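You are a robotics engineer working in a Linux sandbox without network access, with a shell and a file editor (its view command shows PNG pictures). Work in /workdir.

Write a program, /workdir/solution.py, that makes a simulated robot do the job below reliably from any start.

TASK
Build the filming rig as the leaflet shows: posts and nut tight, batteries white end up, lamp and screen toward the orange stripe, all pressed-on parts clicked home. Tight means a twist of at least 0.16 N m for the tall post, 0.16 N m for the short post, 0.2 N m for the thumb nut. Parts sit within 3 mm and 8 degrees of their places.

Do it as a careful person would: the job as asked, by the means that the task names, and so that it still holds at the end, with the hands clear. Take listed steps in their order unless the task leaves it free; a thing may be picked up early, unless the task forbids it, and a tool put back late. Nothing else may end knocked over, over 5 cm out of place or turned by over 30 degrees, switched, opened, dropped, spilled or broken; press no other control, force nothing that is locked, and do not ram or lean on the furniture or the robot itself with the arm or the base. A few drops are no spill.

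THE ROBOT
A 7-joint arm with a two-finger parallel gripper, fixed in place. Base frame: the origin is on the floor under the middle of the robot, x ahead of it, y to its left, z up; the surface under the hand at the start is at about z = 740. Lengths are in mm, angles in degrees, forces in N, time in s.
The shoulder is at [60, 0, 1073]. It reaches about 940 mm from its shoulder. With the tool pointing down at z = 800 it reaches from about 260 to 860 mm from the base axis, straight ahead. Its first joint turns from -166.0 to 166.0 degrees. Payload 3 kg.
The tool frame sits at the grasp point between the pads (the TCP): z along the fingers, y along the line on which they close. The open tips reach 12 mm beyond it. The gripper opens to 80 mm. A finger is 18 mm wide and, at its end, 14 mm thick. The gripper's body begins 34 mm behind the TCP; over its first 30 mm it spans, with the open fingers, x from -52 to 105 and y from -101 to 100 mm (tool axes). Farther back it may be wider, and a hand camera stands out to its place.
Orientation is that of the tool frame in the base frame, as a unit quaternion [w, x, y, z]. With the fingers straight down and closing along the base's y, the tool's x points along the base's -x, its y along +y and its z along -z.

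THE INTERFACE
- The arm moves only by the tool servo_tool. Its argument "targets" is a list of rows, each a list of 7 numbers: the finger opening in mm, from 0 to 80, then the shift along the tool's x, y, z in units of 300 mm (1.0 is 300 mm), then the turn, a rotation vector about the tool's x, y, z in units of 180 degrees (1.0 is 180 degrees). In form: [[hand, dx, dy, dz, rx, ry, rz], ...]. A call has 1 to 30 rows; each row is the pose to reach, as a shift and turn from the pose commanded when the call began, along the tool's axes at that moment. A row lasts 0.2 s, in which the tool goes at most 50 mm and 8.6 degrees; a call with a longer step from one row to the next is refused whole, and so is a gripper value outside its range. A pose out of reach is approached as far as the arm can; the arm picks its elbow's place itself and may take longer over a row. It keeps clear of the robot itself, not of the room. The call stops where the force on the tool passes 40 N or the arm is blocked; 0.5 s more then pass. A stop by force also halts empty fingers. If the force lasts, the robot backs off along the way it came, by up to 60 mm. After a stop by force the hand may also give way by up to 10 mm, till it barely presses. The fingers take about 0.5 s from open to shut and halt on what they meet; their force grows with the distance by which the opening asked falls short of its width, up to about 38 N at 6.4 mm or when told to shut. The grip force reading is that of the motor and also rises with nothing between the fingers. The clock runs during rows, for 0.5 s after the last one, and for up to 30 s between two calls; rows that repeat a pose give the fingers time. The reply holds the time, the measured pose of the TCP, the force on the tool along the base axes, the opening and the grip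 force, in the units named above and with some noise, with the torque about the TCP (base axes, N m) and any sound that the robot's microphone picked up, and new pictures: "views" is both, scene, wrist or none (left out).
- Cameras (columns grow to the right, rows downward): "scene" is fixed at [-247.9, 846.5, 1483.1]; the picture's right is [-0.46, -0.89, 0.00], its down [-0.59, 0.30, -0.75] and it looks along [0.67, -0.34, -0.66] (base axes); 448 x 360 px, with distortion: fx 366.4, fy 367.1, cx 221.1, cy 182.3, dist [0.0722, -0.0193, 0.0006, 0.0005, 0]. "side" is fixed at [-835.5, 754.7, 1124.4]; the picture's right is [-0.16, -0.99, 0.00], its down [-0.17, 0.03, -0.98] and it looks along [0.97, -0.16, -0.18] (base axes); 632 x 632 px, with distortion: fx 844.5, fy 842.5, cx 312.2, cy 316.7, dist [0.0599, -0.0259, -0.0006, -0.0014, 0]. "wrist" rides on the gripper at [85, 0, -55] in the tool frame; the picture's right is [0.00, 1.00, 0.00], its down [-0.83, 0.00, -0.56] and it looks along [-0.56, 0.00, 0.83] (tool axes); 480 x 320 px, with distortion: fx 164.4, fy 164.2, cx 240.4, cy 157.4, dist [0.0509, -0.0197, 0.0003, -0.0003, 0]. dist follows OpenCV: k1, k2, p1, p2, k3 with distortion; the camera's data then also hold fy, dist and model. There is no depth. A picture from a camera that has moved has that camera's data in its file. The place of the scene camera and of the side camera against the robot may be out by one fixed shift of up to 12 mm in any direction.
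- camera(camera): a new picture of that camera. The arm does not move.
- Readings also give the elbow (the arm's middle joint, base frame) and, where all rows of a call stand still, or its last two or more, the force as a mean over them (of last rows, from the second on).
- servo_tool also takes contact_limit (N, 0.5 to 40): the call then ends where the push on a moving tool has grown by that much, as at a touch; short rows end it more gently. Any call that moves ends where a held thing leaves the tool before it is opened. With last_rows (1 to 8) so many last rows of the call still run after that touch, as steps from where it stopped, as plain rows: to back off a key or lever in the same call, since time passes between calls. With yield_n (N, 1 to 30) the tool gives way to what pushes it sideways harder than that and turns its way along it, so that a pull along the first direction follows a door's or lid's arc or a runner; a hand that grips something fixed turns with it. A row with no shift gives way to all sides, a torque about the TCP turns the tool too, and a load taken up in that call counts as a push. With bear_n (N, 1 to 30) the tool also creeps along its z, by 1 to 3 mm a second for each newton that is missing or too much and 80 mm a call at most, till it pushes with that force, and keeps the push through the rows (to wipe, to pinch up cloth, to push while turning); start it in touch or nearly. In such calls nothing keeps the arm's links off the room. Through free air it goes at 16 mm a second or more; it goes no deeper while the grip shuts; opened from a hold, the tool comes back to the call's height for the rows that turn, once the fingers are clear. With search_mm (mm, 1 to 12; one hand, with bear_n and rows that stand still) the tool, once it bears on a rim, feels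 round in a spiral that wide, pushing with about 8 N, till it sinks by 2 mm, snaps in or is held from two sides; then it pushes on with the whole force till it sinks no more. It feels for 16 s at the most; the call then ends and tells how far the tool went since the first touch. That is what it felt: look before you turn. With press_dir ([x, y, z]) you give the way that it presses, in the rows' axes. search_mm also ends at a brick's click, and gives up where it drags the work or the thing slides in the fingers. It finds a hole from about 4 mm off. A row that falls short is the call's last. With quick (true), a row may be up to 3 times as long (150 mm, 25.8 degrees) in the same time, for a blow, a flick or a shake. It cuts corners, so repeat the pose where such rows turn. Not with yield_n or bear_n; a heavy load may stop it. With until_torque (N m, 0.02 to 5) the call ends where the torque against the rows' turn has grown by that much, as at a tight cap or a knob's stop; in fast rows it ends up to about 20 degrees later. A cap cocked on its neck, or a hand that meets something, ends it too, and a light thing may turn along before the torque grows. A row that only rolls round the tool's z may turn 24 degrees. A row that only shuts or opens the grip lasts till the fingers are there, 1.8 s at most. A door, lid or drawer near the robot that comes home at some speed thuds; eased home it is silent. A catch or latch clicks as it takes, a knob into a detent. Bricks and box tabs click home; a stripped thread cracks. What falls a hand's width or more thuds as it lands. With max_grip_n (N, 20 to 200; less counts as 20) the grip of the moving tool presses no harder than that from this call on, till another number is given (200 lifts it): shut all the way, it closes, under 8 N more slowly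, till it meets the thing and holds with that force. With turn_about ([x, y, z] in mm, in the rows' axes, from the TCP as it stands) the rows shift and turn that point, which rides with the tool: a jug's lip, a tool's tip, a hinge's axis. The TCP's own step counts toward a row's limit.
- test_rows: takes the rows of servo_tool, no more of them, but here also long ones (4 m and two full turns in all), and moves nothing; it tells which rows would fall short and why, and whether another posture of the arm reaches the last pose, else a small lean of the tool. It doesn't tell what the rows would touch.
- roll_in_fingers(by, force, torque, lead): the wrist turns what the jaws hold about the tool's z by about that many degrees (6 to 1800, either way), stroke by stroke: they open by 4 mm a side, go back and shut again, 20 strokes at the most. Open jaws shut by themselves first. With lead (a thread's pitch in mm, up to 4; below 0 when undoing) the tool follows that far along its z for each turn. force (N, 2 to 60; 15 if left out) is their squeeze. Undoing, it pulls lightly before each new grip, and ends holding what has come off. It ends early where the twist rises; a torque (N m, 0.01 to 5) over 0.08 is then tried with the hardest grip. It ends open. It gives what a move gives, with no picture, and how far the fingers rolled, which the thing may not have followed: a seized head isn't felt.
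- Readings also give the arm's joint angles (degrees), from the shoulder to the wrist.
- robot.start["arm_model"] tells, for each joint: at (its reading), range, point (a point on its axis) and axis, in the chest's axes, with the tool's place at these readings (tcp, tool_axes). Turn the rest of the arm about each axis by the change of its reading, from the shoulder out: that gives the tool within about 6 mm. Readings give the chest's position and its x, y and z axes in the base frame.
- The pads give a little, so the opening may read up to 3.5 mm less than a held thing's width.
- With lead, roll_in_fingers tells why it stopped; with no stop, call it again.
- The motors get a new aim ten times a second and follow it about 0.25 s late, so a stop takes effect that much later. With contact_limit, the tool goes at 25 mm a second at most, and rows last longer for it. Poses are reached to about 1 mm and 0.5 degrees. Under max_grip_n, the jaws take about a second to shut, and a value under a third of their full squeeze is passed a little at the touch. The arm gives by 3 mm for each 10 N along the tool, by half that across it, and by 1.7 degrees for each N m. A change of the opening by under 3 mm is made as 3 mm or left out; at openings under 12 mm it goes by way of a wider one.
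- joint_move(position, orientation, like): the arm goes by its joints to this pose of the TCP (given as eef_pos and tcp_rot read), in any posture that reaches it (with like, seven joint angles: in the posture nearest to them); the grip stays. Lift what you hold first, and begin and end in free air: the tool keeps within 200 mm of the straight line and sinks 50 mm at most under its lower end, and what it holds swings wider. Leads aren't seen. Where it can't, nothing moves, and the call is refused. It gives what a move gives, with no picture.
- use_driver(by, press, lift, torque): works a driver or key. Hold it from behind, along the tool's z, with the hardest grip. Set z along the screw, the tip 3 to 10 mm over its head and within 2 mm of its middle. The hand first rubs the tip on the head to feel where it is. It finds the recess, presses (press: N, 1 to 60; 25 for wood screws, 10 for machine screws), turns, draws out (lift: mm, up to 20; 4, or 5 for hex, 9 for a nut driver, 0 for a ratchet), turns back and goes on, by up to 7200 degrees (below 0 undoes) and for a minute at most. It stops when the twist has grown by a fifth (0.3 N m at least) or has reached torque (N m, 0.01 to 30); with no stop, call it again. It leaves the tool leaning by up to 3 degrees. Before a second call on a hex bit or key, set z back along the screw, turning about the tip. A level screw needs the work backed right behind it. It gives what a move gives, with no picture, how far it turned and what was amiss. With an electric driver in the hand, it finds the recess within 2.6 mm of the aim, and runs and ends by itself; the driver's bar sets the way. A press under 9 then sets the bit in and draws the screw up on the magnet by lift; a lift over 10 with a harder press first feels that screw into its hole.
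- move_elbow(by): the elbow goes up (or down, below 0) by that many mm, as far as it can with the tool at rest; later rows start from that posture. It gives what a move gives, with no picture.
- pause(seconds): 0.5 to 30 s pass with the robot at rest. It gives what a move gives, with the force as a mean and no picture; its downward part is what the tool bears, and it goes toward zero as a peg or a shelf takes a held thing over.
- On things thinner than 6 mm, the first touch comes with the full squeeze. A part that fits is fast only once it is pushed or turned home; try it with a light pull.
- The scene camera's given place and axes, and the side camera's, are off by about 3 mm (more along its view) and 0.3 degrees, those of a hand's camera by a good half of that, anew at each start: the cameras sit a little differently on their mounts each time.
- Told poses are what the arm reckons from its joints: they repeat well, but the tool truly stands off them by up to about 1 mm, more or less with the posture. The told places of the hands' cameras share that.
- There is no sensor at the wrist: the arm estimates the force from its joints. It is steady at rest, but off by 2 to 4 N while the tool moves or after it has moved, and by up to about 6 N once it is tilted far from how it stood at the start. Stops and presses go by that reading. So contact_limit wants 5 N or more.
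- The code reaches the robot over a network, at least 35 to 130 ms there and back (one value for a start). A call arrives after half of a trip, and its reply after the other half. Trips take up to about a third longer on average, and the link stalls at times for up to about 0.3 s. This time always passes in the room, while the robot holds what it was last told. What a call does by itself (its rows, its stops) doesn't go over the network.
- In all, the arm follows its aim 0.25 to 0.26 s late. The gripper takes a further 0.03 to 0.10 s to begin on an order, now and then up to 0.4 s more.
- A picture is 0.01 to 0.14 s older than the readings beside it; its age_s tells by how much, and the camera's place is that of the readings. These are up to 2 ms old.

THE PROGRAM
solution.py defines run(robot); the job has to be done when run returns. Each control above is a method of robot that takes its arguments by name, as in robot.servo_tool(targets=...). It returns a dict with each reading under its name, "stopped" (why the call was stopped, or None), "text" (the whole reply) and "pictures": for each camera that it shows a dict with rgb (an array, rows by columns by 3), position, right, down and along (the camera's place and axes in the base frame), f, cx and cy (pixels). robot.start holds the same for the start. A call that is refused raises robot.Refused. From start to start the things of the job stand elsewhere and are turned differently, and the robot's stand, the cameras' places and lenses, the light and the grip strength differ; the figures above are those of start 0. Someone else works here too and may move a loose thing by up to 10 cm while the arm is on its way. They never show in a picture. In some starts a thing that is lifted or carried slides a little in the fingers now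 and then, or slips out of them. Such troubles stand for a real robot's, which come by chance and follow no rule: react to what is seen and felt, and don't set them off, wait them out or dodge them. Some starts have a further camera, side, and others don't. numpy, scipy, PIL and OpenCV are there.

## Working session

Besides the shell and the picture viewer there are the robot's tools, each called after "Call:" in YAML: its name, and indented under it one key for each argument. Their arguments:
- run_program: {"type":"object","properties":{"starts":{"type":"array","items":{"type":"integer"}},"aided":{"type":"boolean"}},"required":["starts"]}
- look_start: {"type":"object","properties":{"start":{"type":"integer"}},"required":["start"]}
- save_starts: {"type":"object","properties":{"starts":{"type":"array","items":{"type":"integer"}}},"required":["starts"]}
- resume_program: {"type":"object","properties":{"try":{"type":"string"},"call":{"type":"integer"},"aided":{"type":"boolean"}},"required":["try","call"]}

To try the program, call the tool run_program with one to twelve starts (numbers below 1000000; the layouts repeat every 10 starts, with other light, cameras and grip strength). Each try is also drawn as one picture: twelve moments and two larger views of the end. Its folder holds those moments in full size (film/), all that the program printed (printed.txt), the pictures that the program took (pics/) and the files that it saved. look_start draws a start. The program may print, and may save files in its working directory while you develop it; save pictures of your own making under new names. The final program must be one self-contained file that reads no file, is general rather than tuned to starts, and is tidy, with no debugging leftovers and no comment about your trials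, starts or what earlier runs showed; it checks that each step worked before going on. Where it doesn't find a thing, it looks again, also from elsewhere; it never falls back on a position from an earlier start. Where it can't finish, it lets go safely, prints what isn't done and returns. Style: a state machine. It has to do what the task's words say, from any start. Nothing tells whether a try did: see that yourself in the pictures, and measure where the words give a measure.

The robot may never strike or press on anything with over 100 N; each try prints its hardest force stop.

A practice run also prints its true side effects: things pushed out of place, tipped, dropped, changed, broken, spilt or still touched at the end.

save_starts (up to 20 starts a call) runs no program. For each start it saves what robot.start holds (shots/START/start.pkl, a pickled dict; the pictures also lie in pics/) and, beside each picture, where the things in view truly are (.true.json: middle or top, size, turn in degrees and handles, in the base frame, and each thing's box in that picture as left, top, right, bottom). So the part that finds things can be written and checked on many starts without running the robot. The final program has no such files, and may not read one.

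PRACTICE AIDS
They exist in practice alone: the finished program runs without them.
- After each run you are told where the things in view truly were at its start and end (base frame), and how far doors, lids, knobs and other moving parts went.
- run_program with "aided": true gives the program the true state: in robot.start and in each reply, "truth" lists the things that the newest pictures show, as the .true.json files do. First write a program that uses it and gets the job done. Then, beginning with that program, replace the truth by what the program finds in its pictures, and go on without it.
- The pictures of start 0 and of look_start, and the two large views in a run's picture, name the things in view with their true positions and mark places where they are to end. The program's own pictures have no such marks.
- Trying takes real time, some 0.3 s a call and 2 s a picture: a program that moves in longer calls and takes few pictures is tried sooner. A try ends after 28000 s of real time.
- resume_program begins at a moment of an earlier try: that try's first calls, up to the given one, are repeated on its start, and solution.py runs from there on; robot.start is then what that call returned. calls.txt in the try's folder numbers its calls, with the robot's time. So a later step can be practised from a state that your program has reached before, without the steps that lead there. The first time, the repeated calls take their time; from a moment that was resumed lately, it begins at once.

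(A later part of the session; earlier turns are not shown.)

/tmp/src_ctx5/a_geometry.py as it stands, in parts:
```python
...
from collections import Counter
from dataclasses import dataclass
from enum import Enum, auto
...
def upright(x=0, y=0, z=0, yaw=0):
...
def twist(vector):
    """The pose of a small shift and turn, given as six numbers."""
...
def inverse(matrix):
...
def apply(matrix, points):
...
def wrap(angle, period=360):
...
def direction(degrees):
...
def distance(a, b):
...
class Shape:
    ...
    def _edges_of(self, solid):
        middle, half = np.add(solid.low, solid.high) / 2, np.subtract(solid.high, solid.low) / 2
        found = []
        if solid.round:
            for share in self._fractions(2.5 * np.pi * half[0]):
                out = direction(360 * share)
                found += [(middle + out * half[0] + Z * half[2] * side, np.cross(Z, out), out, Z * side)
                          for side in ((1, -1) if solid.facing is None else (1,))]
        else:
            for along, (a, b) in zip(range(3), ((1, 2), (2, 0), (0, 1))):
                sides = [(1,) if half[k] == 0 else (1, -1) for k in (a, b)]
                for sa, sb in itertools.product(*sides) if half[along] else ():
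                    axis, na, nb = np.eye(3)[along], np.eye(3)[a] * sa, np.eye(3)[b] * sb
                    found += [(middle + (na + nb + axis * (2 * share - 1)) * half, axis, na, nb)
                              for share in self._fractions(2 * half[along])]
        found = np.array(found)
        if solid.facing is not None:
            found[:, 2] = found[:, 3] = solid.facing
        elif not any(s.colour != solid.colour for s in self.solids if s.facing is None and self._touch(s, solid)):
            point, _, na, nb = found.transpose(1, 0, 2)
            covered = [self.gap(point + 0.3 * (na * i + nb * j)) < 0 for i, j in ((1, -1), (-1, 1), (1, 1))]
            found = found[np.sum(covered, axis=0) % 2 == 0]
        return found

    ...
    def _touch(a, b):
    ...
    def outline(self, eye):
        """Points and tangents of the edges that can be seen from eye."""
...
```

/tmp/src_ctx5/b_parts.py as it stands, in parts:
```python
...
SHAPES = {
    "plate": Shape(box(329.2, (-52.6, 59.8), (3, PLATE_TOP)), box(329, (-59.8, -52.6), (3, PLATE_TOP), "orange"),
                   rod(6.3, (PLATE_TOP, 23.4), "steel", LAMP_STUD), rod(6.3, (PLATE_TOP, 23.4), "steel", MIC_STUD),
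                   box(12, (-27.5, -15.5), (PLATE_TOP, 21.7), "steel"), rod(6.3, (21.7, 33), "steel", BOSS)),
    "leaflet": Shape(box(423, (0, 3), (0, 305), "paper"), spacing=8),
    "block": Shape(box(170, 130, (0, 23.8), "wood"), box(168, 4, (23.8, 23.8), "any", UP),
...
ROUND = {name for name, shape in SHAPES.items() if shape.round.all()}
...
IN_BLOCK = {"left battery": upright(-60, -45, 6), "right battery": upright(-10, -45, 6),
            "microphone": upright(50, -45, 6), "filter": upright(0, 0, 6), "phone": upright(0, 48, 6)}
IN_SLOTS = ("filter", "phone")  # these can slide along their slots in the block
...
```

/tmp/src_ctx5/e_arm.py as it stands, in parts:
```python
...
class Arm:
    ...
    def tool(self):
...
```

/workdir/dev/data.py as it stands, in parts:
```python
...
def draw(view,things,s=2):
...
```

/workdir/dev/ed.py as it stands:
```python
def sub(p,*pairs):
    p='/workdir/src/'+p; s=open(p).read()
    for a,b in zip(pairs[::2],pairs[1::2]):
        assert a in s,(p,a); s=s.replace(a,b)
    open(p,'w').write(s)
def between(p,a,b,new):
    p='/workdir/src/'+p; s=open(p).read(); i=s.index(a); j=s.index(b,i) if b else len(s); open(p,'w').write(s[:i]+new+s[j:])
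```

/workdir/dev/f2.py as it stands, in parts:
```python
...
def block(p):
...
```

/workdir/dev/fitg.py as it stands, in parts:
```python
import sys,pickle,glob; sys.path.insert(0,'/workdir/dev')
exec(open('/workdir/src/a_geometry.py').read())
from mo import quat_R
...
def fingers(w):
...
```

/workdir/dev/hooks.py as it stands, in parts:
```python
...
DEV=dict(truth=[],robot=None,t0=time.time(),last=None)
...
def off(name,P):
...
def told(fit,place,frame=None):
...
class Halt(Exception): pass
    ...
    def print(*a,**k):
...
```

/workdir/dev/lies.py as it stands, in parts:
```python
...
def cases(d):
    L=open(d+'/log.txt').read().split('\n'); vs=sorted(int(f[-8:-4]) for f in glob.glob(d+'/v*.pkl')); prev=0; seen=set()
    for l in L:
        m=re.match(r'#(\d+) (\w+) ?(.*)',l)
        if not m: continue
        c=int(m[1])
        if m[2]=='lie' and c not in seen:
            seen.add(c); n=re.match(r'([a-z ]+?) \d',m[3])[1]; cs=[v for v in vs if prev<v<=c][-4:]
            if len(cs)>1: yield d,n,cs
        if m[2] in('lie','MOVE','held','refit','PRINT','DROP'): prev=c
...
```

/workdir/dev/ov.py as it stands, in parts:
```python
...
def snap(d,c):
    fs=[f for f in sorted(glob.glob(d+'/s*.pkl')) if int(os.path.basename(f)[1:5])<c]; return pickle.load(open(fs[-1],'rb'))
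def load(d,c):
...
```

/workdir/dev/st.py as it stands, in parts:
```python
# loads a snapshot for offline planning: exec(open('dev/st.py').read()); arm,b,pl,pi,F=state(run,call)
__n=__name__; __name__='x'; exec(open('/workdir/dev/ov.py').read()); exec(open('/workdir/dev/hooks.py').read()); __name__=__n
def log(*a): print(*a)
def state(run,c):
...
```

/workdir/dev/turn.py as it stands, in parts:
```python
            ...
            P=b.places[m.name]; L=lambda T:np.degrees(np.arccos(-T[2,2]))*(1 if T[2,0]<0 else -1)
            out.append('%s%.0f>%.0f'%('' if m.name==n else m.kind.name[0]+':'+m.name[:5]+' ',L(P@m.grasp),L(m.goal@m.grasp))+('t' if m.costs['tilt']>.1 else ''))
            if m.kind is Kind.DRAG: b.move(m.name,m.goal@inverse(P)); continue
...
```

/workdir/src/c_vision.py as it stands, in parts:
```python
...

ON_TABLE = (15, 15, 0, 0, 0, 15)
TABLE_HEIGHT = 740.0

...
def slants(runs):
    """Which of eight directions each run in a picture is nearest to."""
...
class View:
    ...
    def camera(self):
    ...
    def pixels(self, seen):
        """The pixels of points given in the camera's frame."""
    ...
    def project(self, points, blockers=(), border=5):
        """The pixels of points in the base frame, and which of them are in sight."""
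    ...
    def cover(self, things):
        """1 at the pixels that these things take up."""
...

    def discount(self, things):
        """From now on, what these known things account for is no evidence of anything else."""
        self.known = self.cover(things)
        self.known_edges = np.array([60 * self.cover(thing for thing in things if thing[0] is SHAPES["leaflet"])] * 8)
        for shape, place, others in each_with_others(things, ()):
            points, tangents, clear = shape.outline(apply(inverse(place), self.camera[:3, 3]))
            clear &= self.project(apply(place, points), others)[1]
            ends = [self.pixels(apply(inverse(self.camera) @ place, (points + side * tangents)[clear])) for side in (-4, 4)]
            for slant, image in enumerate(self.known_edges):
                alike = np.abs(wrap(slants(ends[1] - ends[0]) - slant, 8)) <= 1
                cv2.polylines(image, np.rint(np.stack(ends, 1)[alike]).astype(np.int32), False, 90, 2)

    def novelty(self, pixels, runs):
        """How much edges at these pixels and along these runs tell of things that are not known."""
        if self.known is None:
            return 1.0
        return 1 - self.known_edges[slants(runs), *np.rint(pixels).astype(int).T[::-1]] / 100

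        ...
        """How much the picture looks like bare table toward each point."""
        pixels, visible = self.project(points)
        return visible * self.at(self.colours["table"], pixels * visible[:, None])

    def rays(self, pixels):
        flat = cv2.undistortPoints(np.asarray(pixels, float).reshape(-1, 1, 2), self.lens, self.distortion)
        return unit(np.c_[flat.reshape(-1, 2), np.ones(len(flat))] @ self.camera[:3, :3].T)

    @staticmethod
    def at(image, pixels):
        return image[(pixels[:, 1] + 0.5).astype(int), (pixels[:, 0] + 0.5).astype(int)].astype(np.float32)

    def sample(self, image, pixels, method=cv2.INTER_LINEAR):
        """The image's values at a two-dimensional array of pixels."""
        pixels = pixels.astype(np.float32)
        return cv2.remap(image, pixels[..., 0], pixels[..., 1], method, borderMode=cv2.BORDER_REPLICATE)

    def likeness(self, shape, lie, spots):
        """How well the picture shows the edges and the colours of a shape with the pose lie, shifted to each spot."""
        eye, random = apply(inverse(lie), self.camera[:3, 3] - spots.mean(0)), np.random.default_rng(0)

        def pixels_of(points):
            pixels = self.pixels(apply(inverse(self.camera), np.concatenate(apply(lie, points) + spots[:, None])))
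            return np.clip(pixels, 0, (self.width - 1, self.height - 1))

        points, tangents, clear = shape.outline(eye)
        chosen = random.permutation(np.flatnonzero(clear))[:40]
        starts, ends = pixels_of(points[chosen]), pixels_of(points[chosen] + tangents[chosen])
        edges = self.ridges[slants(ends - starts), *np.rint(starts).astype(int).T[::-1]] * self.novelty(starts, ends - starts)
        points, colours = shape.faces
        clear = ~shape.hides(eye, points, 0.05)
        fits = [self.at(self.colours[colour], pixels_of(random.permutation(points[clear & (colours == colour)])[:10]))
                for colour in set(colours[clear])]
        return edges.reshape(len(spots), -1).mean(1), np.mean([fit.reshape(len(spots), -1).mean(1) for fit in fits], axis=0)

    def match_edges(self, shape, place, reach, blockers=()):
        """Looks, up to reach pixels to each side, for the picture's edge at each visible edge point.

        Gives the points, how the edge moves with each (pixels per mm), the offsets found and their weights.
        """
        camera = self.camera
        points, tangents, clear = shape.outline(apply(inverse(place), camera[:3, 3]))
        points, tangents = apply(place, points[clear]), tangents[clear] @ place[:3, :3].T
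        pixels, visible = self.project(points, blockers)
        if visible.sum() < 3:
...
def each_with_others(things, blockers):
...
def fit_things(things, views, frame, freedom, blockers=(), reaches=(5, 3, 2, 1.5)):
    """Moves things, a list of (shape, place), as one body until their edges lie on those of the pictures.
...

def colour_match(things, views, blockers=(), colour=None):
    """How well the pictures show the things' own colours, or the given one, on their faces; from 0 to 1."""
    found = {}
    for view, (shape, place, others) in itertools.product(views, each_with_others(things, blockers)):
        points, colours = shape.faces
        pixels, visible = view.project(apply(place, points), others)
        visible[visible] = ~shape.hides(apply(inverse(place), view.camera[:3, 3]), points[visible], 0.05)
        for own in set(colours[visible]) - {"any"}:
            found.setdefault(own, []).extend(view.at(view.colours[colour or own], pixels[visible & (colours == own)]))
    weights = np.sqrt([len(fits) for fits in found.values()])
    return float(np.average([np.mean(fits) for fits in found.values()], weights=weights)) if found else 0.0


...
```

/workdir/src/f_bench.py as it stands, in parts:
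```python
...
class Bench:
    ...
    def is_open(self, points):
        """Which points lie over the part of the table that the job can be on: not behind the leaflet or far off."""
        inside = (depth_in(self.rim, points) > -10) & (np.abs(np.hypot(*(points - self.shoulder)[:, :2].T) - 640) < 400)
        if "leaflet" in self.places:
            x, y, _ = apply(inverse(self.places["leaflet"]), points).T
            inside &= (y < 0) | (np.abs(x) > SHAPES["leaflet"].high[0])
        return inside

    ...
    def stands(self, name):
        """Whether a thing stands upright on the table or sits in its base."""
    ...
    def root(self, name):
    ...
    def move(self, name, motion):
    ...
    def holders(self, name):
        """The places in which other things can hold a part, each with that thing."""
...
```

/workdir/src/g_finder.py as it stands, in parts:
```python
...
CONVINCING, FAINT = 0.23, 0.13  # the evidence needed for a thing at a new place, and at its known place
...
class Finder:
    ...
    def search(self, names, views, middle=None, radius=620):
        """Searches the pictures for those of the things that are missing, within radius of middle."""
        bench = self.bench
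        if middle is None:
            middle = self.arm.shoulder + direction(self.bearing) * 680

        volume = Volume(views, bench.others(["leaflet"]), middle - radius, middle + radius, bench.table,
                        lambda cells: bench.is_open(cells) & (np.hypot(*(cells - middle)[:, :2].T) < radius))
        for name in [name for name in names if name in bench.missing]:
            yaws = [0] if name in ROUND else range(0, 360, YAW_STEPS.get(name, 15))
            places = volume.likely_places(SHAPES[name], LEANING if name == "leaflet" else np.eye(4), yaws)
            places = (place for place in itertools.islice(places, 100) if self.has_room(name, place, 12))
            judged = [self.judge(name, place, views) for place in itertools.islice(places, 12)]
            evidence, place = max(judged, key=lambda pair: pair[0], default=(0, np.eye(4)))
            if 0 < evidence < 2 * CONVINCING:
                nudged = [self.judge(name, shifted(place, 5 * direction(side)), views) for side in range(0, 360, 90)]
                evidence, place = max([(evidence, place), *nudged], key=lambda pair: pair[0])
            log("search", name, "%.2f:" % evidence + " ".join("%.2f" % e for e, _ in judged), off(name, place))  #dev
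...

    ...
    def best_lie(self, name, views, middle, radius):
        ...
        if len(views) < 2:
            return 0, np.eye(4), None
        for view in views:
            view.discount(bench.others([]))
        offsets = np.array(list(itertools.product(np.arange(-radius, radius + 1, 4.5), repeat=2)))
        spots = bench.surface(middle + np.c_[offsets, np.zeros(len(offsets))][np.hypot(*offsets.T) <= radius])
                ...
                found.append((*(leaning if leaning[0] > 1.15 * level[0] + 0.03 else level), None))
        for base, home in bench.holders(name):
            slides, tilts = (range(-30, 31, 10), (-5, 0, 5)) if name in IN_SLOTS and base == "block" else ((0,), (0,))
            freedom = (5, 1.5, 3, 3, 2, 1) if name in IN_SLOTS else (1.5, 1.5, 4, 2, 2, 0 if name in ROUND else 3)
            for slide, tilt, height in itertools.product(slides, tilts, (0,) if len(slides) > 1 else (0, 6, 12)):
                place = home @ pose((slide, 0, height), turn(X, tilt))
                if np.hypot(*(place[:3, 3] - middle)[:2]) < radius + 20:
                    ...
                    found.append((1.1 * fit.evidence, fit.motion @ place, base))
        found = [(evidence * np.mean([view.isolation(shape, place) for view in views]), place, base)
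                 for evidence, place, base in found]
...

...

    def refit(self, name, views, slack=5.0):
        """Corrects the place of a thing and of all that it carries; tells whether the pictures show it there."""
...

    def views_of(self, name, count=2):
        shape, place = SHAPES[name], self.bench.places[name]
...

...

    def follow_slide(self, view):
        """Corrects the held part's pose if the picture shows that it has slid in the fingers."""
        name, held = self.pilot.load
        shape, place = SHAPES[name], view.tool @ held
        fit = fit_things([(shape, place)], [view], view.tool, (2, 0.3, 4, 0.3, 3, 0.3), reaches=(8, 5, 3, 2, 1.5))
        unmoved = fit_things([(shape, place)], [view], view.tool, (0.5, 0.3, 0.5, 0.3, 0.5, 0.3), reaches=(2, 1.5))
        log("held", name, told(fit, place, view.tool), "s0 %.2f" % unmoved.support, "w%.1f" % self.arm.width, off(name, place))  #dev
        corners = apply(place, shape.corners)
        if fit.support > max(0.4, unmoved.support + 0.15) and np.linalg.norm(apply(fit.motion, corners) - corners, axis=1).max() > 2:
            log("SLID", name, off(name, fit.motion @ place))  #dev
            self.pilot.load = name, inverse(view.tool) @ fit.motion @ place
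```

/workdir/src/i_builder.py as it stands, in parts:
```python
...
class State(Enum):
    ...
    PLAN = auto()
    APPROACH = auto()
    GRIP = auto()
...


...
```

View /workdir/pics/a.png

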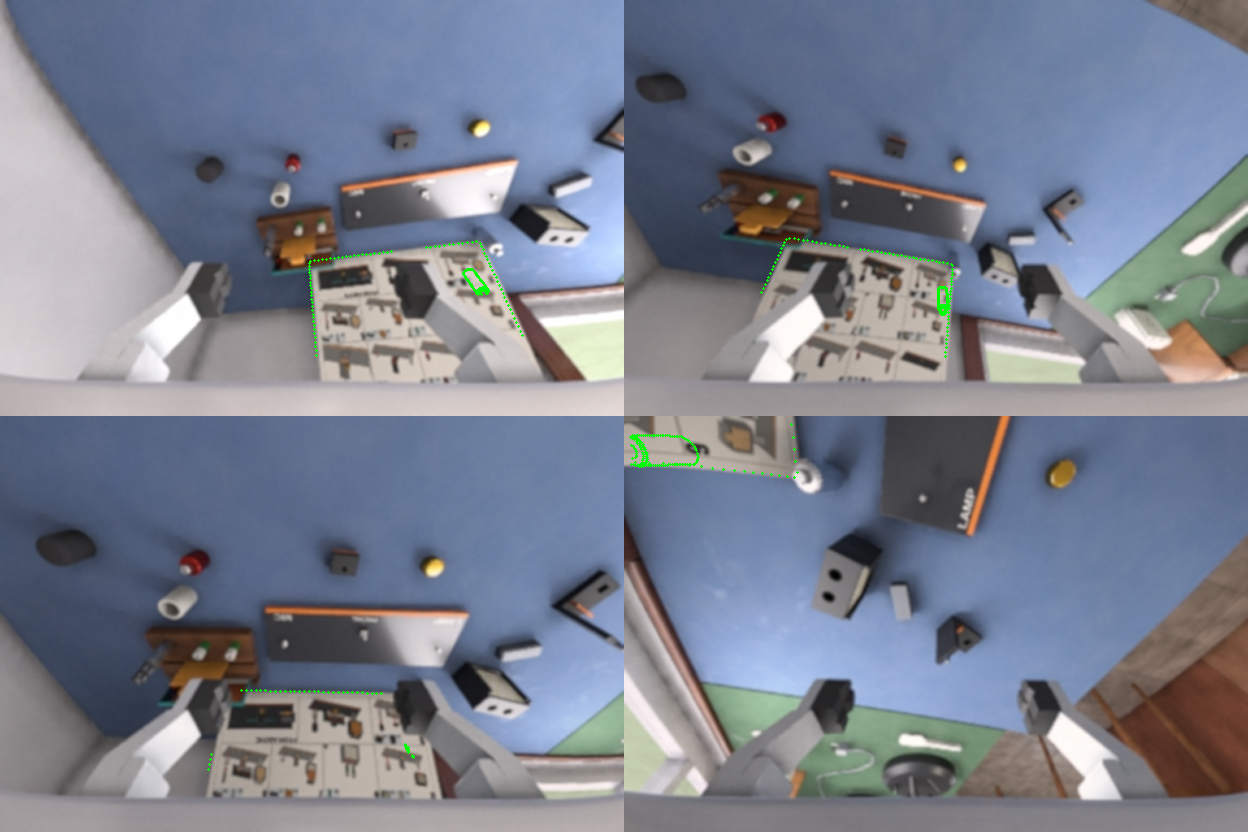

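```bash
cd /workdir; export OMP_NUM_THREADS=1 OPENBLAS_NUM_THREADS=1; python3 - <<'E'
exec(open('/workdir/dev/ed.py').read())
sub('a_geometry.py','''        elif not any(s.colour != solid.colour for s in self.solids if s.facing is None and self._touch(s, solid)):
''','''        elif len({s.colour for s in self.solids if s.facing is None and self._touch(s, solid)} - {"any"}) < 2:
''')
between('c_vision.py','    def discount(','    def novelty(','''    def knowing(self, things):
        """The same view, in which what these things account for is no evidence of anything else."""
        known = np.array([60 * self.cover(thing for thing in things if thing[0] is SHAPES["leaflet"])] * 8)
        for shape, place, others in each_with_others(things, ()):
            points, tangents, clear = shape.outline(apply(inverse(place), self.camera[:3, 3]))
            clear &= self.project(apply(place, points), others)[1]
            ends = [self.pixels(apply(inverse(self.camera) @ place, (points + side * tangents)[clear])) for side in (-4, 4)]
            for slant, image in enumerate(known):
                alike = np.abs(wrap(slants(ends[1] - ends[0]) - slant, 8)) <= 1
                cv2.polylines(image, np.rint(np.stack(ends, 1)[alike]).astype(np.int32), False, 90, 2)
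        view = copy.copy(self)
        view.known, view.known_edges = self.cover(things), known
        return view

''')
sub('c_vision.py','''def colour_match(''','''def best_fit(things, views, frame, freedom, blockers, starts, reaches=(3, 2, 1.5)):
    """The best of the fits that begin at these shifts and turns of frame."""
    fits = []
    for start in starts:
        motion = frame @ twist(np.array(start, float)) @ inverse(frame)
        fit = fit_things([(shape, motion @ place) for shape, place in things], views, motion @ frame, freedom, blockers, reaches)
        fits.append(replace(fit, motion=fit.motion @ motion))
    return max(fits, key=lambda fit: fit.evidence)


def colour_match(''','''ON_TABLE = (15, 15, 0, 0, 0, 15)
''','''UNMOVED = (0, 0, 0, 0, 0, 0)
''')
sub('a_geometry.py','from dataclasses import dataclass','from dataclasses import dataclass, replace')
sub('f_bench.py','''np.abs(np.hypot(*(points - self.shoulder)[:, :2].T) - 640) < 400)''','''np.abs(np.hypot(*(points - self.shoulder)[:, :2].T) - 620) < 380)''',
'''inside &= (y < 0) | (np.abs(x) > SHAPES["leaflet"].high[0])''','''inside &= (y < 0) | (np.abs(x) > SHAPES["leaflet"].high[0] + 12)''')
sub('g_finder.py','''        for view in views:
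            view.discount(bench.others([]))
''','''        views = [view.knowing(bench.others([])) for view in views]
''','''            middle = self.arm.shoulder + direction(self.bearing) * 680

''','''            middle = self.arm.shoulder + direction(self.bearing) * 680
        views = [view.knowing(bench.others([])) for view in views]
''')
between('g_finder.py','''        for base, home in bench.holders(name):''','''        found = [(evidence * np.mean''','''        for base, home in bench.holders(name):
            if np.hypot(*(home[:3, 3] - middle)[:2]) < radius + 30:
                fit = self.fit_in_holder(name, home, base, views, bench.others([]))
                found.append((1.1 * fit.evidence, fit.motion @ home, base))
''')
between('g_finder.py','    def refit(','    def views_of(','''    @staticmethod
    def fit_in_holder(name, home, base, views, blockers):
        """Fits a part that may stick above its seat, or lean and slide in its slot in the block."""
        starts, freedom = [(0, 0, z, 0, 0, 0) for z in (0, 6, 12)], (1.5, 1.5, 4, 2, 2, 0 if name in ROUND else 3)
        if name in IN_SLOTS and base == "block":
            starts, freedom = [(x, 0, 0, tilt, 0, 0) for x in range(-30, 31, 6) for tilt in (0, -3, 3, -6, 6)], (4, 1, 0, 2, 0, 1)
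        return best_fit([(SHAPES[name], home)], views, home, freedom, blockers, starts)

    def refit(self, name, views, slack=5.0):
        """Corrects the place of a thing and of all that it carries; tells whether the pictures show it there."""
        bench, group, place = self.bench, self.bench.group(name), self.bench.places[name]
        things, blockers = bench.things(group), bench.others(group)
        if self.pilot.load:
            blockers.append((SHAPES[self.pilot.load[0]], views[-1].tool @ self.pilot.load[1]))
        frame, freedom = upright(*place[:3, 3]), (slack, slack, 0, 0, 0, 0 if name in ROUND and abs(place[2, 2]) > 0.9 else slack)
        starts = [UNMOVED, (0, 0, 0, 0, 0, 180)] if name == "clamp" and bench.stands(name) else [UNMOVED]
        fits = [best_fit(things, views, frame, freedom, blockers, starts, reaches)
                for reaches in ((2, 2, 1.5), (4, 3, 2, 1.5), (8, 5, 3, 2, 1.5))[:3 if slack > 4 else 2]]
        if name in IN_SLOTS and bench.bases.get(name) == "block":
            home = bench.places["block"] @ IN_BLOCK[name]
            fit = self.fit_in_holder(name, home, "block", views, blockers)
            fits = [replace(fit, motion=fit.motion @ home @ inverse(place))]
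        fit = max(fits, key=lambda fit: fit.evidence)
        log("refit", name, told(fit, bench.places[name]), off(name, fit.motion @ bench.places[name]))  #dev
        if fit.evidence > FAINT:
            bench.move(name, fit.motion)
        return fit.evidence > FAINT

''')
between('g_finder.py','    def follow_slide(',None,'''    def follow_slide(self, view):
        """Corrects the held part's pose if the picture shows that it has slid or swung in the fingers."""
        name, held = self.pilot.load
        shape, place, down = SHAPES[name], view.tool @ held, -view.tool[2, :3] * (1, 0, 1)
        starts = [(*down * drop, 0, swing, 0) for drop in range(0, 25, 3) for swing in range(-12, 13, 3)]
        fit = best_fit([(shape, place)], [view], view.tool, (1, 0.3, 2, 0.3, 2, 0.3), (), starts)
        unmoved = fit_things([(shape, place)], [view], view.tool, (1, 0.3, 0.5, 0.3, 0.5, 0.3), reaches=(2, 1.5))
        log("held", name, told(fit, place, view.tool), "s0 %.2f c0 %.2f" % (unmoved.support, unmoved.colour), "w%.1f" % self.arm.width, off(name, place), off(name, fit.motion @ place))  #dev
        corners = apply(place, shape.corners)
        if fit.support > max(0.4, unmoved.support + 0.15) and np.linalg.norm(apply(fit.motion, corners) - corners, axis=1).max() > 2:
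            log("SLID", name, off(name, fit.motion @ place))  #dev
            self.pilot.load = name, inverse(view.tool) @ fit.motion @ place
''')
E
cat > dev/held.py <<'E'
# re-runs follow_slide on recorded views: python3 dev/held.py 034 038 039
exec(open('/workdir/dev/st.py').read()); import re,multiprocessing as mp
OUT=[]
def log(*a): OUT.append(' '.join(map(str,a)))
def work(case):
    run,c=case; S,r,v,P=load('runs/'+run,c); DEV['truth']=r['truth']; arm,b,pl,pi,F=state(run,c-1); arm.reading=r
    if not pi.load: return None
    n=pi.load[0]; OUT.clear(); e0=off(n,v.tool@pi.load[1]); F.follow_slide(v); e1=off(n,v.tool@pi.load[1])
    def size(e):
        m=re.match(r'ERR\((\S+) (\S+) (-?[\d.]+)(?: y\S+?)?(?: t(\d+)/(\d+))?\)',e); return max(np.linalg.norm([float(m[k]) for k in (1,2,3)]),abs(int(m[4] or 0)-int(m[5] or 0))*.8) if m else 0
    return run[-2:],c,n,size(e0),size(e1),OUT[0],len(OUT)>1
C=[(d[5:],int(m[1])) for p in sys.argv[1:] for d in sorted(glob.glob('runs/'+p+'*')) for m in re.finditer(r'#(\d+) held',open(d+'/log.txt').read())]
R=[r for r in mp.get_context('fork').Pool(2).map(work,C,4) if r]
print(len(R),'views; moved',sum(r[6] for r in R))
for r in R:
    if max(r[3],r[4])>2.9: print(r[0],r[1],'%.0f>%.0f'%r[3:5],'*'*r[6],r[5][5:].replace('-0.0','0').replace('0.0 ','0 ').replace('ERR',''))
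E
time python3 dev/held.py 034 038 039 | cut -c1-170
```

```text
210 views; moved 37
42 273 4>6 * cover s0.96 n53 c0.78 d(2.1 0 0.1|0 7.8 0) s0 0.61 c0 0.32 w59.5 (1.7 3.8 0.9 y-0.2) (0.7 0.9 0 y-0.2 t0/8)
43 392 6>6  filter s0.48 n110 c1.00 d(1.0 0 5.2|-0.1 -2.2 0.1) s0 0.44 c0 0.89 w25.2 (1.3 2.8 0.3 y0.4 t7/0) (1.5 3.3 -4.9 y0.4 t7/2)
43 415 1>6 * cover s0.81 n85 c0.50 d(1.3 -0.1 0.2|0.1 -7.0 0) s0 0.39 c0 0.54 w59.2 (-0.2 0.9 0 y-0.2) (-0.3 0.7 -0.2 y-0.2 t0/7)
43 439 1>3 * phone s0.63 n42 c0.87 d(0 0.5 0.1|0.1 -2.8 0.2) s0 0.29 c0 0.84 w8.2 (-1.0 0.5 0.2 y-0.2) (-2.3 0.8 -1.6 y-0.3 t0/3)
46 117 0>3 * short post s0.65 n76 c0.97 d(-0.4 -0.4 0|-0.1 3.8 0.0) s0 0.48 c0 0.97 w24.8 (0.3 -0.1 -0.2) (0.9 0 -0.2 t0/4)
46 449 5>7 * filter s0.60 n106 c1.00 d(1.9 0.3 4.8|-0.2 -4.4 -0.1) s0 0.42 c0 0.88 w25.2 (2.6 2.6 -0.1 y0.3 t6/0) (3.0 3.7 -4.8 y0.4 t6/4)
46 500 3>6 * cover s0.69 n86 c0.35 d(3.1 0 0.9|0 -8.2 0.0) s0 0.28 c0 0.39 w59.6 (2.1 2.2 -0.5 y0.1) (0.8 0.9 -1.3 y0.1 t0/8)
50 88 3>6 * tall post s0.44 n65 c1.00 d(0.1 -0.1 -0.6|0 -6.6 0.0) s0 0.14 c0 1.00 w24.2 (0 2.3 1.3 t89/90) (0.1 3.5 4.5 t89/84)
50 115 12>12  tall post s0.29 n103 c0.95 d(-0.1 -0.3 0.7|0 -12.5 -0.1) s0 0.14 c0 0.92 w24.4 (0 1.5 -11.9 t1/0) (0.3 4.0 -14.3 t1/13)
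52 169 27>27  short post s0.35 n69 c0.83 d(-4.2 0 4.2|0 -2.9 0.0) s0 0.39 c0 0.65 w25.2 (-13.2 -8.3 -3.8 t72/106) (-12.9 -8.1 -10.3 t72/109)
52 421 5>9 * cover s1.00 n54 c0.44 d(0.5 -0.1 3.4|-0.1 5.3 0.0) s0 0.42 c0 0.31 w59.3 (0.5 0.6 1.2 y0 t2/8) (0.6 0.4 -2.8 y0 t2/13)
52 667 1>4 * right battery s1.00 n16 c0.95 d(0 -0.1 1.7|0 5.7 0) s0 0.45 c0 0.35 w12.6 (-0.6 -0.5 -0.2) (-2.2 -1.6 0 t0/5)
52 742 5>5  filter s0.64 n124 c1.00 d(1.5 0.3 8.6|-0.2 -4.3 0) s0 0.54 c0 0.90 w25.3 (1.7 1.7 4.1 y0.5 t6/0) (2.4 3.1 -4.4 y0.5 t6/4)
52 771 7>4 * filter s0.71 n129 c1.00 d(2.6 0 7.5|0 0.6 0) s0 0.25 c0 0.90 w25.3 (4.2 3.5 4.4 y0.2 t1/1) (2.1 1.2 -3.1 y0.2 t1/2)
52 786 8>8  filter s0.53 n144 c1.00 d(1.5 0 12.8|0 -3.0 0) s0 0.47 c0 0.84 w25.2 (2.5 2.6 7.3 y0.1 t7/0) (2.8 3.0 -5.5 y0.2 t7/3)
52 794 6>7 * filter s0.64 n108 c0.98 d(1.1 0.1 5.8|-0.1 -2.6 0.0) s0 0.47 c0 0.89 w25.3 (2.3 2.6 0 y-0.5 t8/0) (2.7 3.2 -5.8 y-0.5 t8/2)
52 827 5>6 * filter s0.64 n110 c0.99 d(1.6 0 5.1|0 0.8 0) s0 0.43 c0 0.90 w25.3 (3.8 3.6 0.1 y0.3 t3/1) (2.2 1.9 -5.0 y0.3 t3/2)
52 846 5>2 * filter s0.83 n145 c0.95 d(5.5 -0.2 3.6|0.2 -4.0 0.0) s0 0.54 c0 0.89 w25.3 (2.1 2.1 4.4 y-0.4 t4/0) (1.8 1.2 -0.9 y-0.4 t4/4)
54 57 3>2 * cover s0.69 n84 c0.94 d(1.4 0.2 1.3|-0.2 1.2 0.1) s0 0.01 c0 0.92 w59.0 (1.1 1.6 2.8 y-0.1 t1/0) (0.1 0.3 1.5 y-0.1 t1/1)
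59 123 2>3 * short post s0.64 n92 c0.97 d(-1.0 0.1 0.4|0.1 4.0 0.0) s0 0.48 c0 0.98 w24.6 (-1.2 -0.5 1.2) (-0.4 0.2 0.8 t0/4)
59 428 7>1 * right battery s0.89 n60 c0.56 d(0 0.3 6.8|0 -2.3 0.0) s0 0.49 c0 0.41 w12.5 (-0.2 0.1 6.9 t1/0) (-0.6 1.0 0.2 t1/2)
59 479 6>6  filter s0.49 n116 c0.98 d(1.0 0.1 7.0|-0.2 -2.6 0.1) s0 0.47 c0 0.87 w25.3 (2.7 2.9 0.8 y1.6 t8/0) (3.0 3.6 -6.1 y1.5 t8/3)
59 511 5>7 * filter s0.53 n125 c0.96 d(0.4 0 6.9|-0.1 2.7 0.1) s0 0.27 c0 0.88 w25.3 (3.2 4.4 0.6 y0.1 t3/2) (1.6 2.6 -6.1 y0 t3/5)
59 524 9>10 * filter s0.45 n129 c1.00 d(-0.2 0 7.8|0 3.9 0.1) s0 0.05 c0 0.89 w25.3 (5.4 7.1 0.5 y0.6 t1/0) (3.8 5.1 -7.1 y0.5 t1/4)
59 589 1>4 * phone s0.82 n40 c1.00 d(-0.1 0.4 5.4|0.1 1.6 0.4) s0 0.37 c0 0.82 w8.0 (0.7 0.1 0.7 y0.1) (0.9 -0.8 -3.7 y-0.3 t0/2)
61 426 5>5  filter s0.60 n107 c1.00 d(1.9 0 5.0|-0.2 -2.3 0.1) s0 0.46 c0 0.90 w25.3 (3.2 2.3 0.1 y-0.1 t6/0) (2.9 2.2 -4.8 y-0.2 t6/2)
61 459 6>6 * filter s0.63 n107 c1.00 d(2.3 -0.3 4.5|0.2 -0.3 0.0) s0 0.17 c0 0.91 w25.3 (4.6 4.2 -0.3 y-0.7 t3/0) (3.3 2.6 -4.8 y-0.8 t3/1)
61 485 3>5 * cover s0.68 n86 c0.32 d(1.9 -0.1 1.0|-0.2 -6.8 0.2) s0 0.33 c0 0.32 w59.6 (2.0 1.9 -1.1 y1.0 t1/0) (1.3 1.3 -2.1 y0.8 t1/7)
61 516 1>30 * phone s0.49 n49 c0.83 d(0.1 -0.1 23.8|0 -10.9 -0.4) s0 0.18 c0 0.65 w8.1 (-0.2 0 0.5 y0.2) (-3.2 4.2 -29.9 y0.6 t0/11)
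63 719 4>1 * clamp s0.59 n84 c0.80 d(-0.2 -0.1 3.5|0 0.7 0.0) s0 0.23 c0 0.77 w27.8 (0.6 0.6 4.2 y0.1) (0.6 0.5 0.7 y0.1)
65 114 19>6 * short post s0.47 n113 c0.85 d(-0.4 0.4 17.8|0 7.0 0) s0 0.14 c0 0.57 w24.4 (0.6 1.2 18.7) (0.6 1.9 0.9 t0/7)
65 127 16>3 * short post s0.48 n110 c0.91 d(0.2 0.3 15.1|0.1 4.1 0) s0 0.07 c0 0.57 w24.2 (1.8 2.1 15.9 t2/0) (1.6 2.2 0.8 t2/4)
65 139 16>3 * short post s0.58 n113 c0.87 d(0.6 0.2 15.8|0 5.8 0) s0 0.05 c0 0.52 w24.2 (3.1 1.5 16.1 t1/1) (2.7 1.7 0.3 t1/5)
65 143 32>26 * short post s0.50 n64 c0.96 d(0.1 0 24.2|0 -5.9 0) s0 0.05 c0 0.43 w10.5 (12.8 11.0 27.7 t38/0) (12.7 10.9 3.6 t38/6)
67 388 2>6 * cover s0.78 n83 c0.36 d(0.2 0 0.5|-0.1 -6.8 0.1) s0 0.57 c0 0.38 w59.4 (1.0 -0.2 1.2 y-0.3) (1.8 -0.2 0.8 y-0.4 t0/7)
68 459 2>6 * cover s0.78 n83 c0.44 d(0.6 -0.1 0.6|-0.3 -6.9 0.3) s0 0.52 c0 0.46 w59.6 (1.7 -0.1 0.1 y1.8) (1.9 0.2 -0.5 y1.5 t0/7)
69 430 5>5  filter s0.58 n107 c1.00 d(1.4 -0.1 4.8|0.1 -1.7 0) s0 0.45 c0 0.91 w25.3 (1.4 3.1 -0.3 y-0.3 t6/0) (1.4 2.9 -5.2 y-0.3 t6/2)
69 462 5>6 * filter s0.52 n107 c1.00 d(2.1 -0.2 4.7|0.1 -1.2 0.0) s0 0.32 c0 0.90 w25.2 (2.9 3.7 0.3 y-0.4 t4/0) (2.3 2.6 -4.4 y-0.5 t4/1)
69 562 1>8 * phone s0.64 n34 c0.86 d(0 0.4 12.1|0.1 8.4 0.5) s0 0.13 c0 0.80 w8.1 (0.2 -0.8 -0.8 y-0.4) (2.1 -3.2 -7.3 y-0.9 t0/9)
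real	1m5.282s
user	2m5.122s
sys	0m2.037s
```

```bash
cd /workdir; export OMP_NUM_THREADS=1 OPENBLAS_NUM_THREADS=1; cat > dev/hv.py <<'E'
# held views with the model's outline: python3 dev/hv.py run:call ...
exec(open('/workdir/dev/st.py').read()); ims=[]
for a in sys.argv[1:]:
    run,c=a.split(':'); run=run[:3]+'_start'+run[4:]; S,r,v,P=load('runs/'+run,int(c)); n=S['pilot']['load'][0] if S['pilot']['load'] else S['move']['name']; s=2
    im=draw(v,[],s); p,t,k=SHAPES[n].outline(apply(inverse(P[n]),v.camera[:3,3])); q,ok=v.project(apply(P[n],p[k]))
    for u in q[ok]: cv2.circle(im,(int((u[0]+.5)*s),int((u[1]+.5)*s)),1,(0,255,0),-1)
    im=im[100:600,270:690].copy(); cv2.putText(im,a,(2,14),0,.5,(0,255,255),1); ims.append(im)
while len(ims)%3: ims.append(ims[0]*0)
cv2.imwrite('pics/a.png',np.vstack([np.hstack(ims[i:i+3]) for i in range(0,len(ims),3)]))
E
python3 dev/hv.py 039_61:516 039_69:562 039_61:426 039_67:388 039_65:114 038_50:115
```

```text
(no output)
```

View /workdir/pics/a.png

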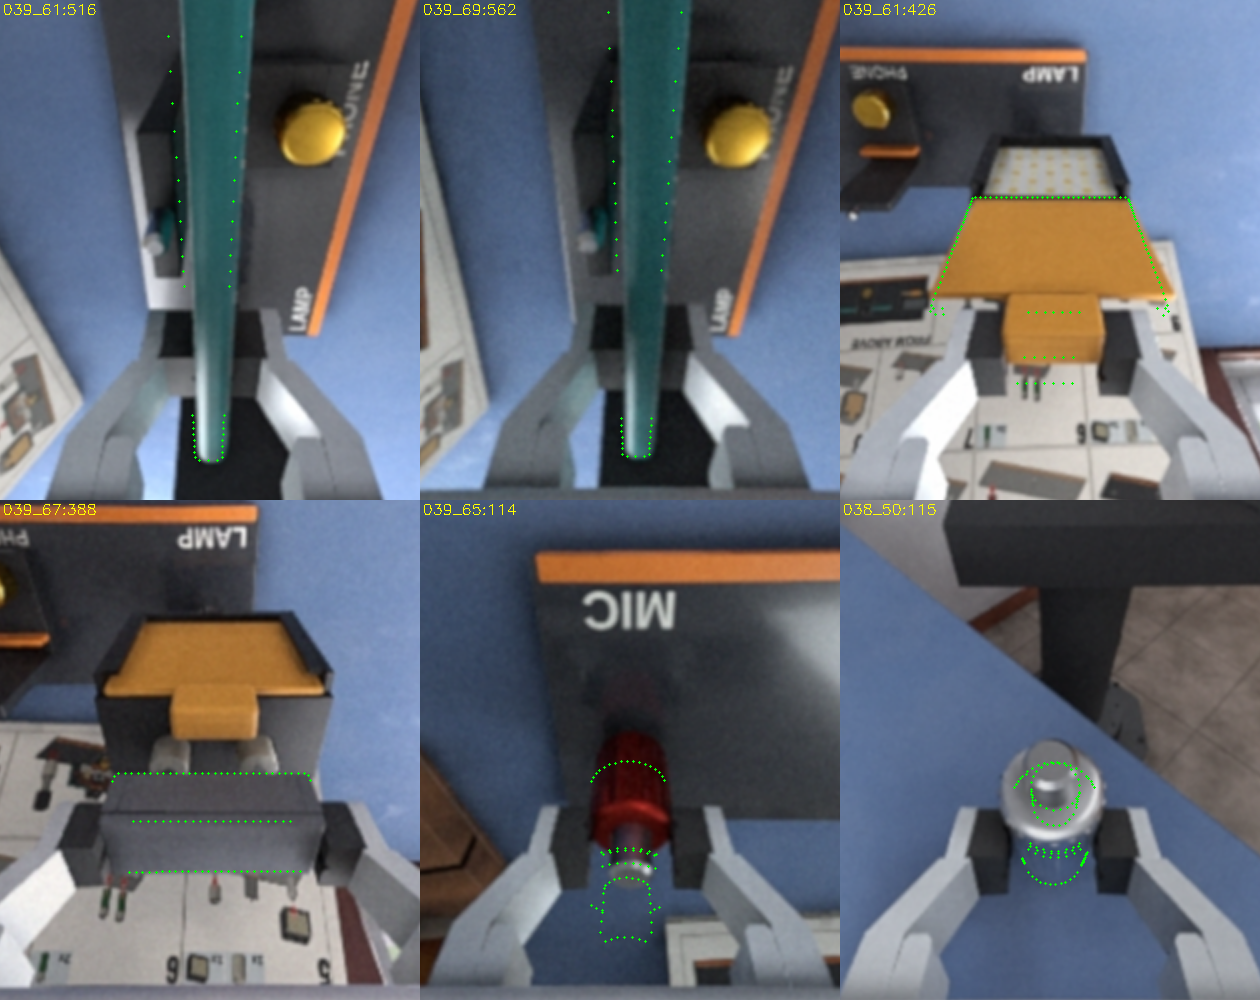

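```bash
cd /workdir; export OMP_NUM_THREADS=1 OPENBLAS_NUM_THREADS=1; python3 - <<'E'
exec(open('/workdir/dev/ed.py').read())
sub('a_geometry.py','''        elif len({s.colour for s in self.solids if s.facing is None and self._touch(s, solid)} - {"any"}) < 2:
''','''        elif not any(s.colour != solid.colour for s in self.solids if s.facing is None and self._touch(s, solid)):
''')
between('g_finder.py','    @staticmethod\n    def fit_in_holder(','    def views_of(','''    @staticmethod
    def fit_in_holder(name, place, base, views, blockers, play=0):
        """Fits a part that may stick above its seat, or lean and slide by play in its slot in the block."""
        starts, freedom = [(0, 0, z, 0, 0, 0) for z in (0, 6, 12)], (1.5, 1.5, 4, 2, 2, 0 if name in ROUND else 3)
        if name in IN_SLOTS and base == "block":
            starts = [(x, 0, 0, tilt, 0, 0) for x in range(-play, play + 1, 6) for tilt in (0, -2, 2, -4, 4, -6, 6)]
            freedom = (3, 0.5, 0, 1, 0, 0.5)
        return best_fit([(SHAPES[name], place)], views, place, freedom, blockers, starts)

    def refit(self, name, views, slack=5.0):
        """Corrects the place of a thing and of all that it carries; tells whether the pictures show it there."""
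        bench, group, place = self.bench, self.bench.group(name), self.bench.places[name]
        blockers = bench.others(group)
        if self.pilot.load:
            blockers.append((SHAPES[self.pilot.load[0]], views[-1].tool @ self.pilot.load[1]))
        if name in IN_SLOTS and name in bench.bases:
            fit = self.fit_in_holder(name, place, bench.bases[name], views, blockers)
        else:
            freedom = (slack, slack, 0, 0, 0, 0 if name in ROUND and abs(place[2, 2]) > 0.9 else slack)
            starts = [UNMOVED, (0, 0, 0, 0, 0, 180)] if name == "clamp" and bench.stands(name) else [UNMOVED]
            fit = max((best_fit(bench.things(group), views, upright(*place[:3, 3]), freedom, blockers, starts, reaches)
                       for reaches in ((2, 2, 1.5), (4, 3, 2, 1.5), (8, 5, 3, 2, 1.5))[:3 if slack > 4 else 2]),
                      key=lambda fit: fit.evidence)
        log("refit", name, told(fit, bench.places[name]), off(name, fit.motion @ bench.places[name]))  #dev
        if fit.evidence > FAINT:
            bench.move(name, fit.motion)
        return fit.evidence > FAINT

''')
sub('g_finder.py',"fit = self.fit_in_holder(name, home, base, views, bench.others([]))","fit = self.fit_in_holder(name, home, base, views, bench.others([]), 30)",
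'''        starts = [(*down * drop, 0, swing, 0) for drop in range(0, 25, 3) for swing in range(-12, 13, 3)]
        fit = best_fit([(shape, place)], [view], view.tool, (1, 0.3, 2, 0.3, 2, 0.3), (), starts)
        unmoved = fit_things([(shape, place)], [view], view.tool, (1, 0.3, 0.5, 0.3, 0.5, 0.3), reaches=(2, 1.5))
''','''        fit = best_fit([(shape, place)], [view], view.tool, (1, 0.7, 2, 0.3, 0.5, 0.3), (),
                       [(*down * drop, 0, 0, 0) for drop in range(0, 25, 2)])
        unmoved = best_fit([(shape, place)], [view], view.tool, (1, 0.7, 0.5, 0.3, 0.5, 0.3), (), [UNMOVED])
''','slid or swung in','slid in')
E
python3 dev/held.py 034 038 039 | grep -v '^.. [0-9]* .*filter.* t[3-9]/' | cut -c1-170
cat > dev/refit.py <<'E'
# re-runs the approach refits on recorded views: python3 dev/refit.py 034 039
exec(open('/workdir/dev/st.py').read()); import re,multiprocessing as mp
OUT=[]
def log(*a): OUT.append(' '.join(map(str,a)))
def size(e):
    m=re.search(r'ERR\((\S+) (\S+) (-?[\d.]+)(?: y(\S+?))?(?: t(\d+)/(\d+))?\)',e); return max(np.hypot(float(m[1]),float(m[2])),abs(float(m[4] or 0))*.7,abs(int(m[5] or 0)-int(m[6] or 0))*.8) if m else 0
def work(case):
    run,c,old=case; S,r,v,P=load('runs/'+run,c); DEV['truth']=r['truth']; arm,b,pl,pi,F=state(run,c-1); arm.reading=r
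    if S['state']!='APPROACH' or S['call']<c-3: return None
    n=S['move']['name']; OUT.clear(); F.refit(b.root(n),[v]); e=OUT[0]
    if n in IN_SLOTS: F.refit(n,[v],3)
    return run[-2:],c,n,size(old),size(off(n,b.places[n])),OUT[-1],off(n,b.places[n])
C={(d[5:],int(m[1])):m[0] for p in sys.argv[1:] for d in sorted(glob.glob('runs/'+p+'*')) for m in re.finditer(r'#(\d+) refit.*',open(d+'/log.txt').read())}
R=[r for r in mp.get_context('fork').Pool(2).map(work,[(*k,v) for k,v in C.items()],4) if r]
print(len(R),'views',{n:'%.1f'%np.mean([r[4] for r in R if r[2]==n]) for n in sorted({r[2] for r in R})})
for r in R:
    if r[4]>2.3 and r[4]<30 or ' 180' in r[5] or '-180' in r[5] or '179.' in r[5] or r[2]=='filter' and r[3]>3: print(r[0],r[1],r[2],'%.0f>%.0f'%r[3:5],r[5][6:].split('ERR')[0].replace('-0.0','0').replace('0.0 ','0 '),r[6])
E
python3 dev/refit.py 034 039
```

```text
210 views; moved 12
42 273 4>4  cover s0.44 n121 c0.46 d(0.8 0.1 0.5|0 0.1 0) s0 0.57 c0 0.33 w59.5 (1.7 3.8 0.9 y-0.2) (1.4 3.3 0.1 y-0.2)
46 500 3>3  cover s0.53 n135 c0.33 d(-0.1 0 3.5|-0.1 0 0.1) s0 0.47 c0 0.37 w59.6 (2.1 2.2 -0.5 y0.1) (2.2 2.3 -4.1 y0.1)
50 115 12>12  tall post s0.20 n120 c0.75 d(-21.9 -0.3 10.4|0 0 0) s0 0.12 c0 0.92 w24.4 (0 1.5 -11.9 t1/0) (0.3 0.5 -36.1 t1/0)
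52 169 27>27  short post s0.34 n75 c0.84 d(-16.7 -0.3 17.0|0 0 0) s0 0.39 c0 0.65 w25.2 (-13.2 -8.3 -3.8 t72/106) (-12.9 -8.4 -27.7 t72/106)
52 421 5>5  cover s0.59 n127 c0.33 d(1.2 -0.2 2.8|-0.1 0 0.1) s0 0.63 c0 0.31 w59.3 (0.5 0.6 1.2 y0 t2/8) (0.7 0.5 -1.9 y0 t2/8)
52 667 1>7 * right battery s0.63 n30 c0.43 d(-5.1 -0.2 4.5|0 0 0) s0 0.45 c0 0.34 w12.6 (-0.6 -0.5 -0.2) (-1.6 -1.3 -6.9)
52 771 7>7  filter s0.67 n129 c1.00 d(2.5 0.1 7.7|0 0.6 0) s0 0.61 c0 0.90 w25.3 (4.2 3.5 4.4 y0.2 t1/1) (2.1 1.3 -3.2 y0.2 t1/2)
54 57 3>1 * cover s0.71 n132 c0.93 d(1.2 0.2 1.5|-0.2 0.4 0.1) s0 0.35 c0 0.87 w59.0 (1.1 1.6 2.8 y-0.1 t1/0) (0.3 0.7 1.2 y-0.1 t1/0)
59 428 7>1 * right battery s0.82 n60 c0.57 d(-0.7 0.4 7.0|0.1 -0.2 0.0) s0 0.53 c0 0.47 w12.5 (-0.2 0.1 6.9 t1/0) (-0.7 0.9 -0.1 t1/0)
59 524 9>9  filter s0.30 n148 c1.00 d(2.0 -0.1 9.1|0 1.7 0.1) s0 0.11 c0 0.87 w25.3 (5.4 7.1 0.5 y0.6 t1/0) (3.5 4.6 -8.5 y0.5 t1/2)
61 485 3>3  cover s0.57 n131 c0.32 d(1.3 0 1.1|-0.3 -0.3 0.3) s0 0.55 c0 0.32 w59.6 (2.0 1.9 -1.1 y1.0 t1/0) (0.9 1.1 -2.2 y0.7 t1/0)
63 719 4>1 * clamp s0.57 n84 c0.80 d(-0.4 -0.1 3.7|0 0.1 0.0) s0 0.23 c0 0.77 w27.8 (0.6 0.6 4.2 y0.1) (0.9 0.3 0.5 y0.1)
65 114 19>4 * short post s0.49 n110 c0.86 d(0.4 0.8 15.2|0 0.2 0) s0 0.13 c0 0.56 w24.4 (0.6 1.2 18.7) (-0.3 1.6 3.5)
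65 127 16>4 * short post s0.46 n110 c0.99 d(-0.5 1.0 15.0|0 0.2 0) s0 0.15 c0 0.58 w24.2 (1.8 2.1 15.9 t2/0) (1.7 3.1 0.9 t2/0)
65 139 16>16  short post s0.37 n112 c0.86 d(0.5 0.1 17.4|0 0 0) s0 0.14 c0 0.50 w24.2 (3.1 1.5 16.1 t1/1) (2.7 1.6 -1.3 t1/1)
65 143 32>32  short post s0.39 n50 c0.98 d(-0.5 0.1 22.8|0 0 0) s0 0.06 c0 0.40 w10.5 (12.8 11.0 27.7 t38/0) (13.1 11.4 4.9 t38/0)
9 views {'cover': '1.1', 'cradle': '0.9', 'lamp': '751.5', 'nut': '0.3', 'plate': '1.9', 'short post': '0.8', 'tall post': '1.2'}
```

```bash
cd /workdir; export OMP_NUM_THREADS=1 OPENBLAS_NUM_THREADS=1; python3 - <<'E'
exec(open('/workdir/dev/ed.py').read())
sub('g_finder.py','''        corners = apply(place, shape.corners)
        if fit.support > max(0.4, unmoved.support + 0.15) and np.linalg.norm(apply(fit.motion, corners) - corners, axis=1).max() > 2:
''','''        if fit.seen > 35 and fit.support > max(0.33, unmoved.support + 0.17) and distance(fit.motion @ place, place) > 1.5:
''')
s=open('/workdir/dev/ov.py').read().replace("for f in sorted(glob.glob(d+'/s*.pkl')) if","for f in sorted(glob.glob(d+'/s*.pkl'),key=os.path.getmtime) if"); open('/workdir/dev/ov.py','w').write(s)
E
python3 dev/refit.py 034 039
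```

```text
192 views {'block': '1.9', 'clamp': '1.0', 'cover': '1.3', 'cradle': '1.0', 'filter': '0.9', 'holder': '0.7', 'lamp': '38.6', 'left battery': '1.0', 'microphone': '0.9', 'nut': '0.9', 'phone': '1.3', 'plate': '1.6', 'right battery': '1.0', 'short post': '0.8', 'tall post': '1.4', 'windscreen': '0.9'}
40 47 tall post 3>3 tall post s0.55 n184 c0.90 d(0.2 1.4 0|0 0 0.0)  ERR(0.5 2.6 0.8)
42 264 cover 4>4 cover s0.50 n182 c0.57 d(0.6 1.7 0.0|0 0 0.0)  ERR(0.4 4.1 0.6 y-0.7)
43 384 filter 5>1 filter s0.68 n118 c0.99 d(0 0.3 0.0|5.3 -2.8 -0.1)  ERR(-1.2 0.2 0.1 y0.7 t6/6)
43 505 clamp 3>3 clamp s0.79 n126 c0.82 d(-0.9 -0.2 0.0|0 0 -0.4)  ERR(-2.2 -1.2 0.4 y0.4)
46 440 filter 5>1 filter s0.66 n117 c1.00 d(0.1 0.3 0.0|5.3 -3.1 -0.1)  ERR(0.3 -1.0 -0.0 y0.5 t6/6)
61 417 filter 5>1 filter s0.66 n117 c0.99 d(0.2 0.1 0.0|3.9 -4.4 -0.1)  ERR(-1.4 0.2 -0.2 y-0.0 t6/6)
63 529 clamp 0>0 clamp s0.76 n128 c0.99 d(0.9 -0.2 0.0|0 0 -180.0)  ERR(0.2 0.1 0.7 y0.5)
63 729 clamp 1>1 clamp s0.72 n120 c0.87 d(-1.4 -0.3 0.0|0 0 -179.9)  ERR(-1.2 -0.2 0.7 y0.3)
63 857 clamp 0>0 clamp s0.61 n110 c0.80 d(1.1 -0.7 0.0|0 0 179.7)  ERR(-0.0 0.1 0.7 y0.1)
69 421 filter 5>1 filter s0.75 n118 c0.99 d(0.3 0.3 0.0|4.3 -3.5 -0.1)  ERR(-1.0 0.3 -0.2 y0.3 t6/6)
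69 664 block 16>16 block s0.61 n276 c0.98 d(0.1 1.1 0.0|0 0 -0.2)  ERR(-8.9 13.4 -0.1 y0.4)
```

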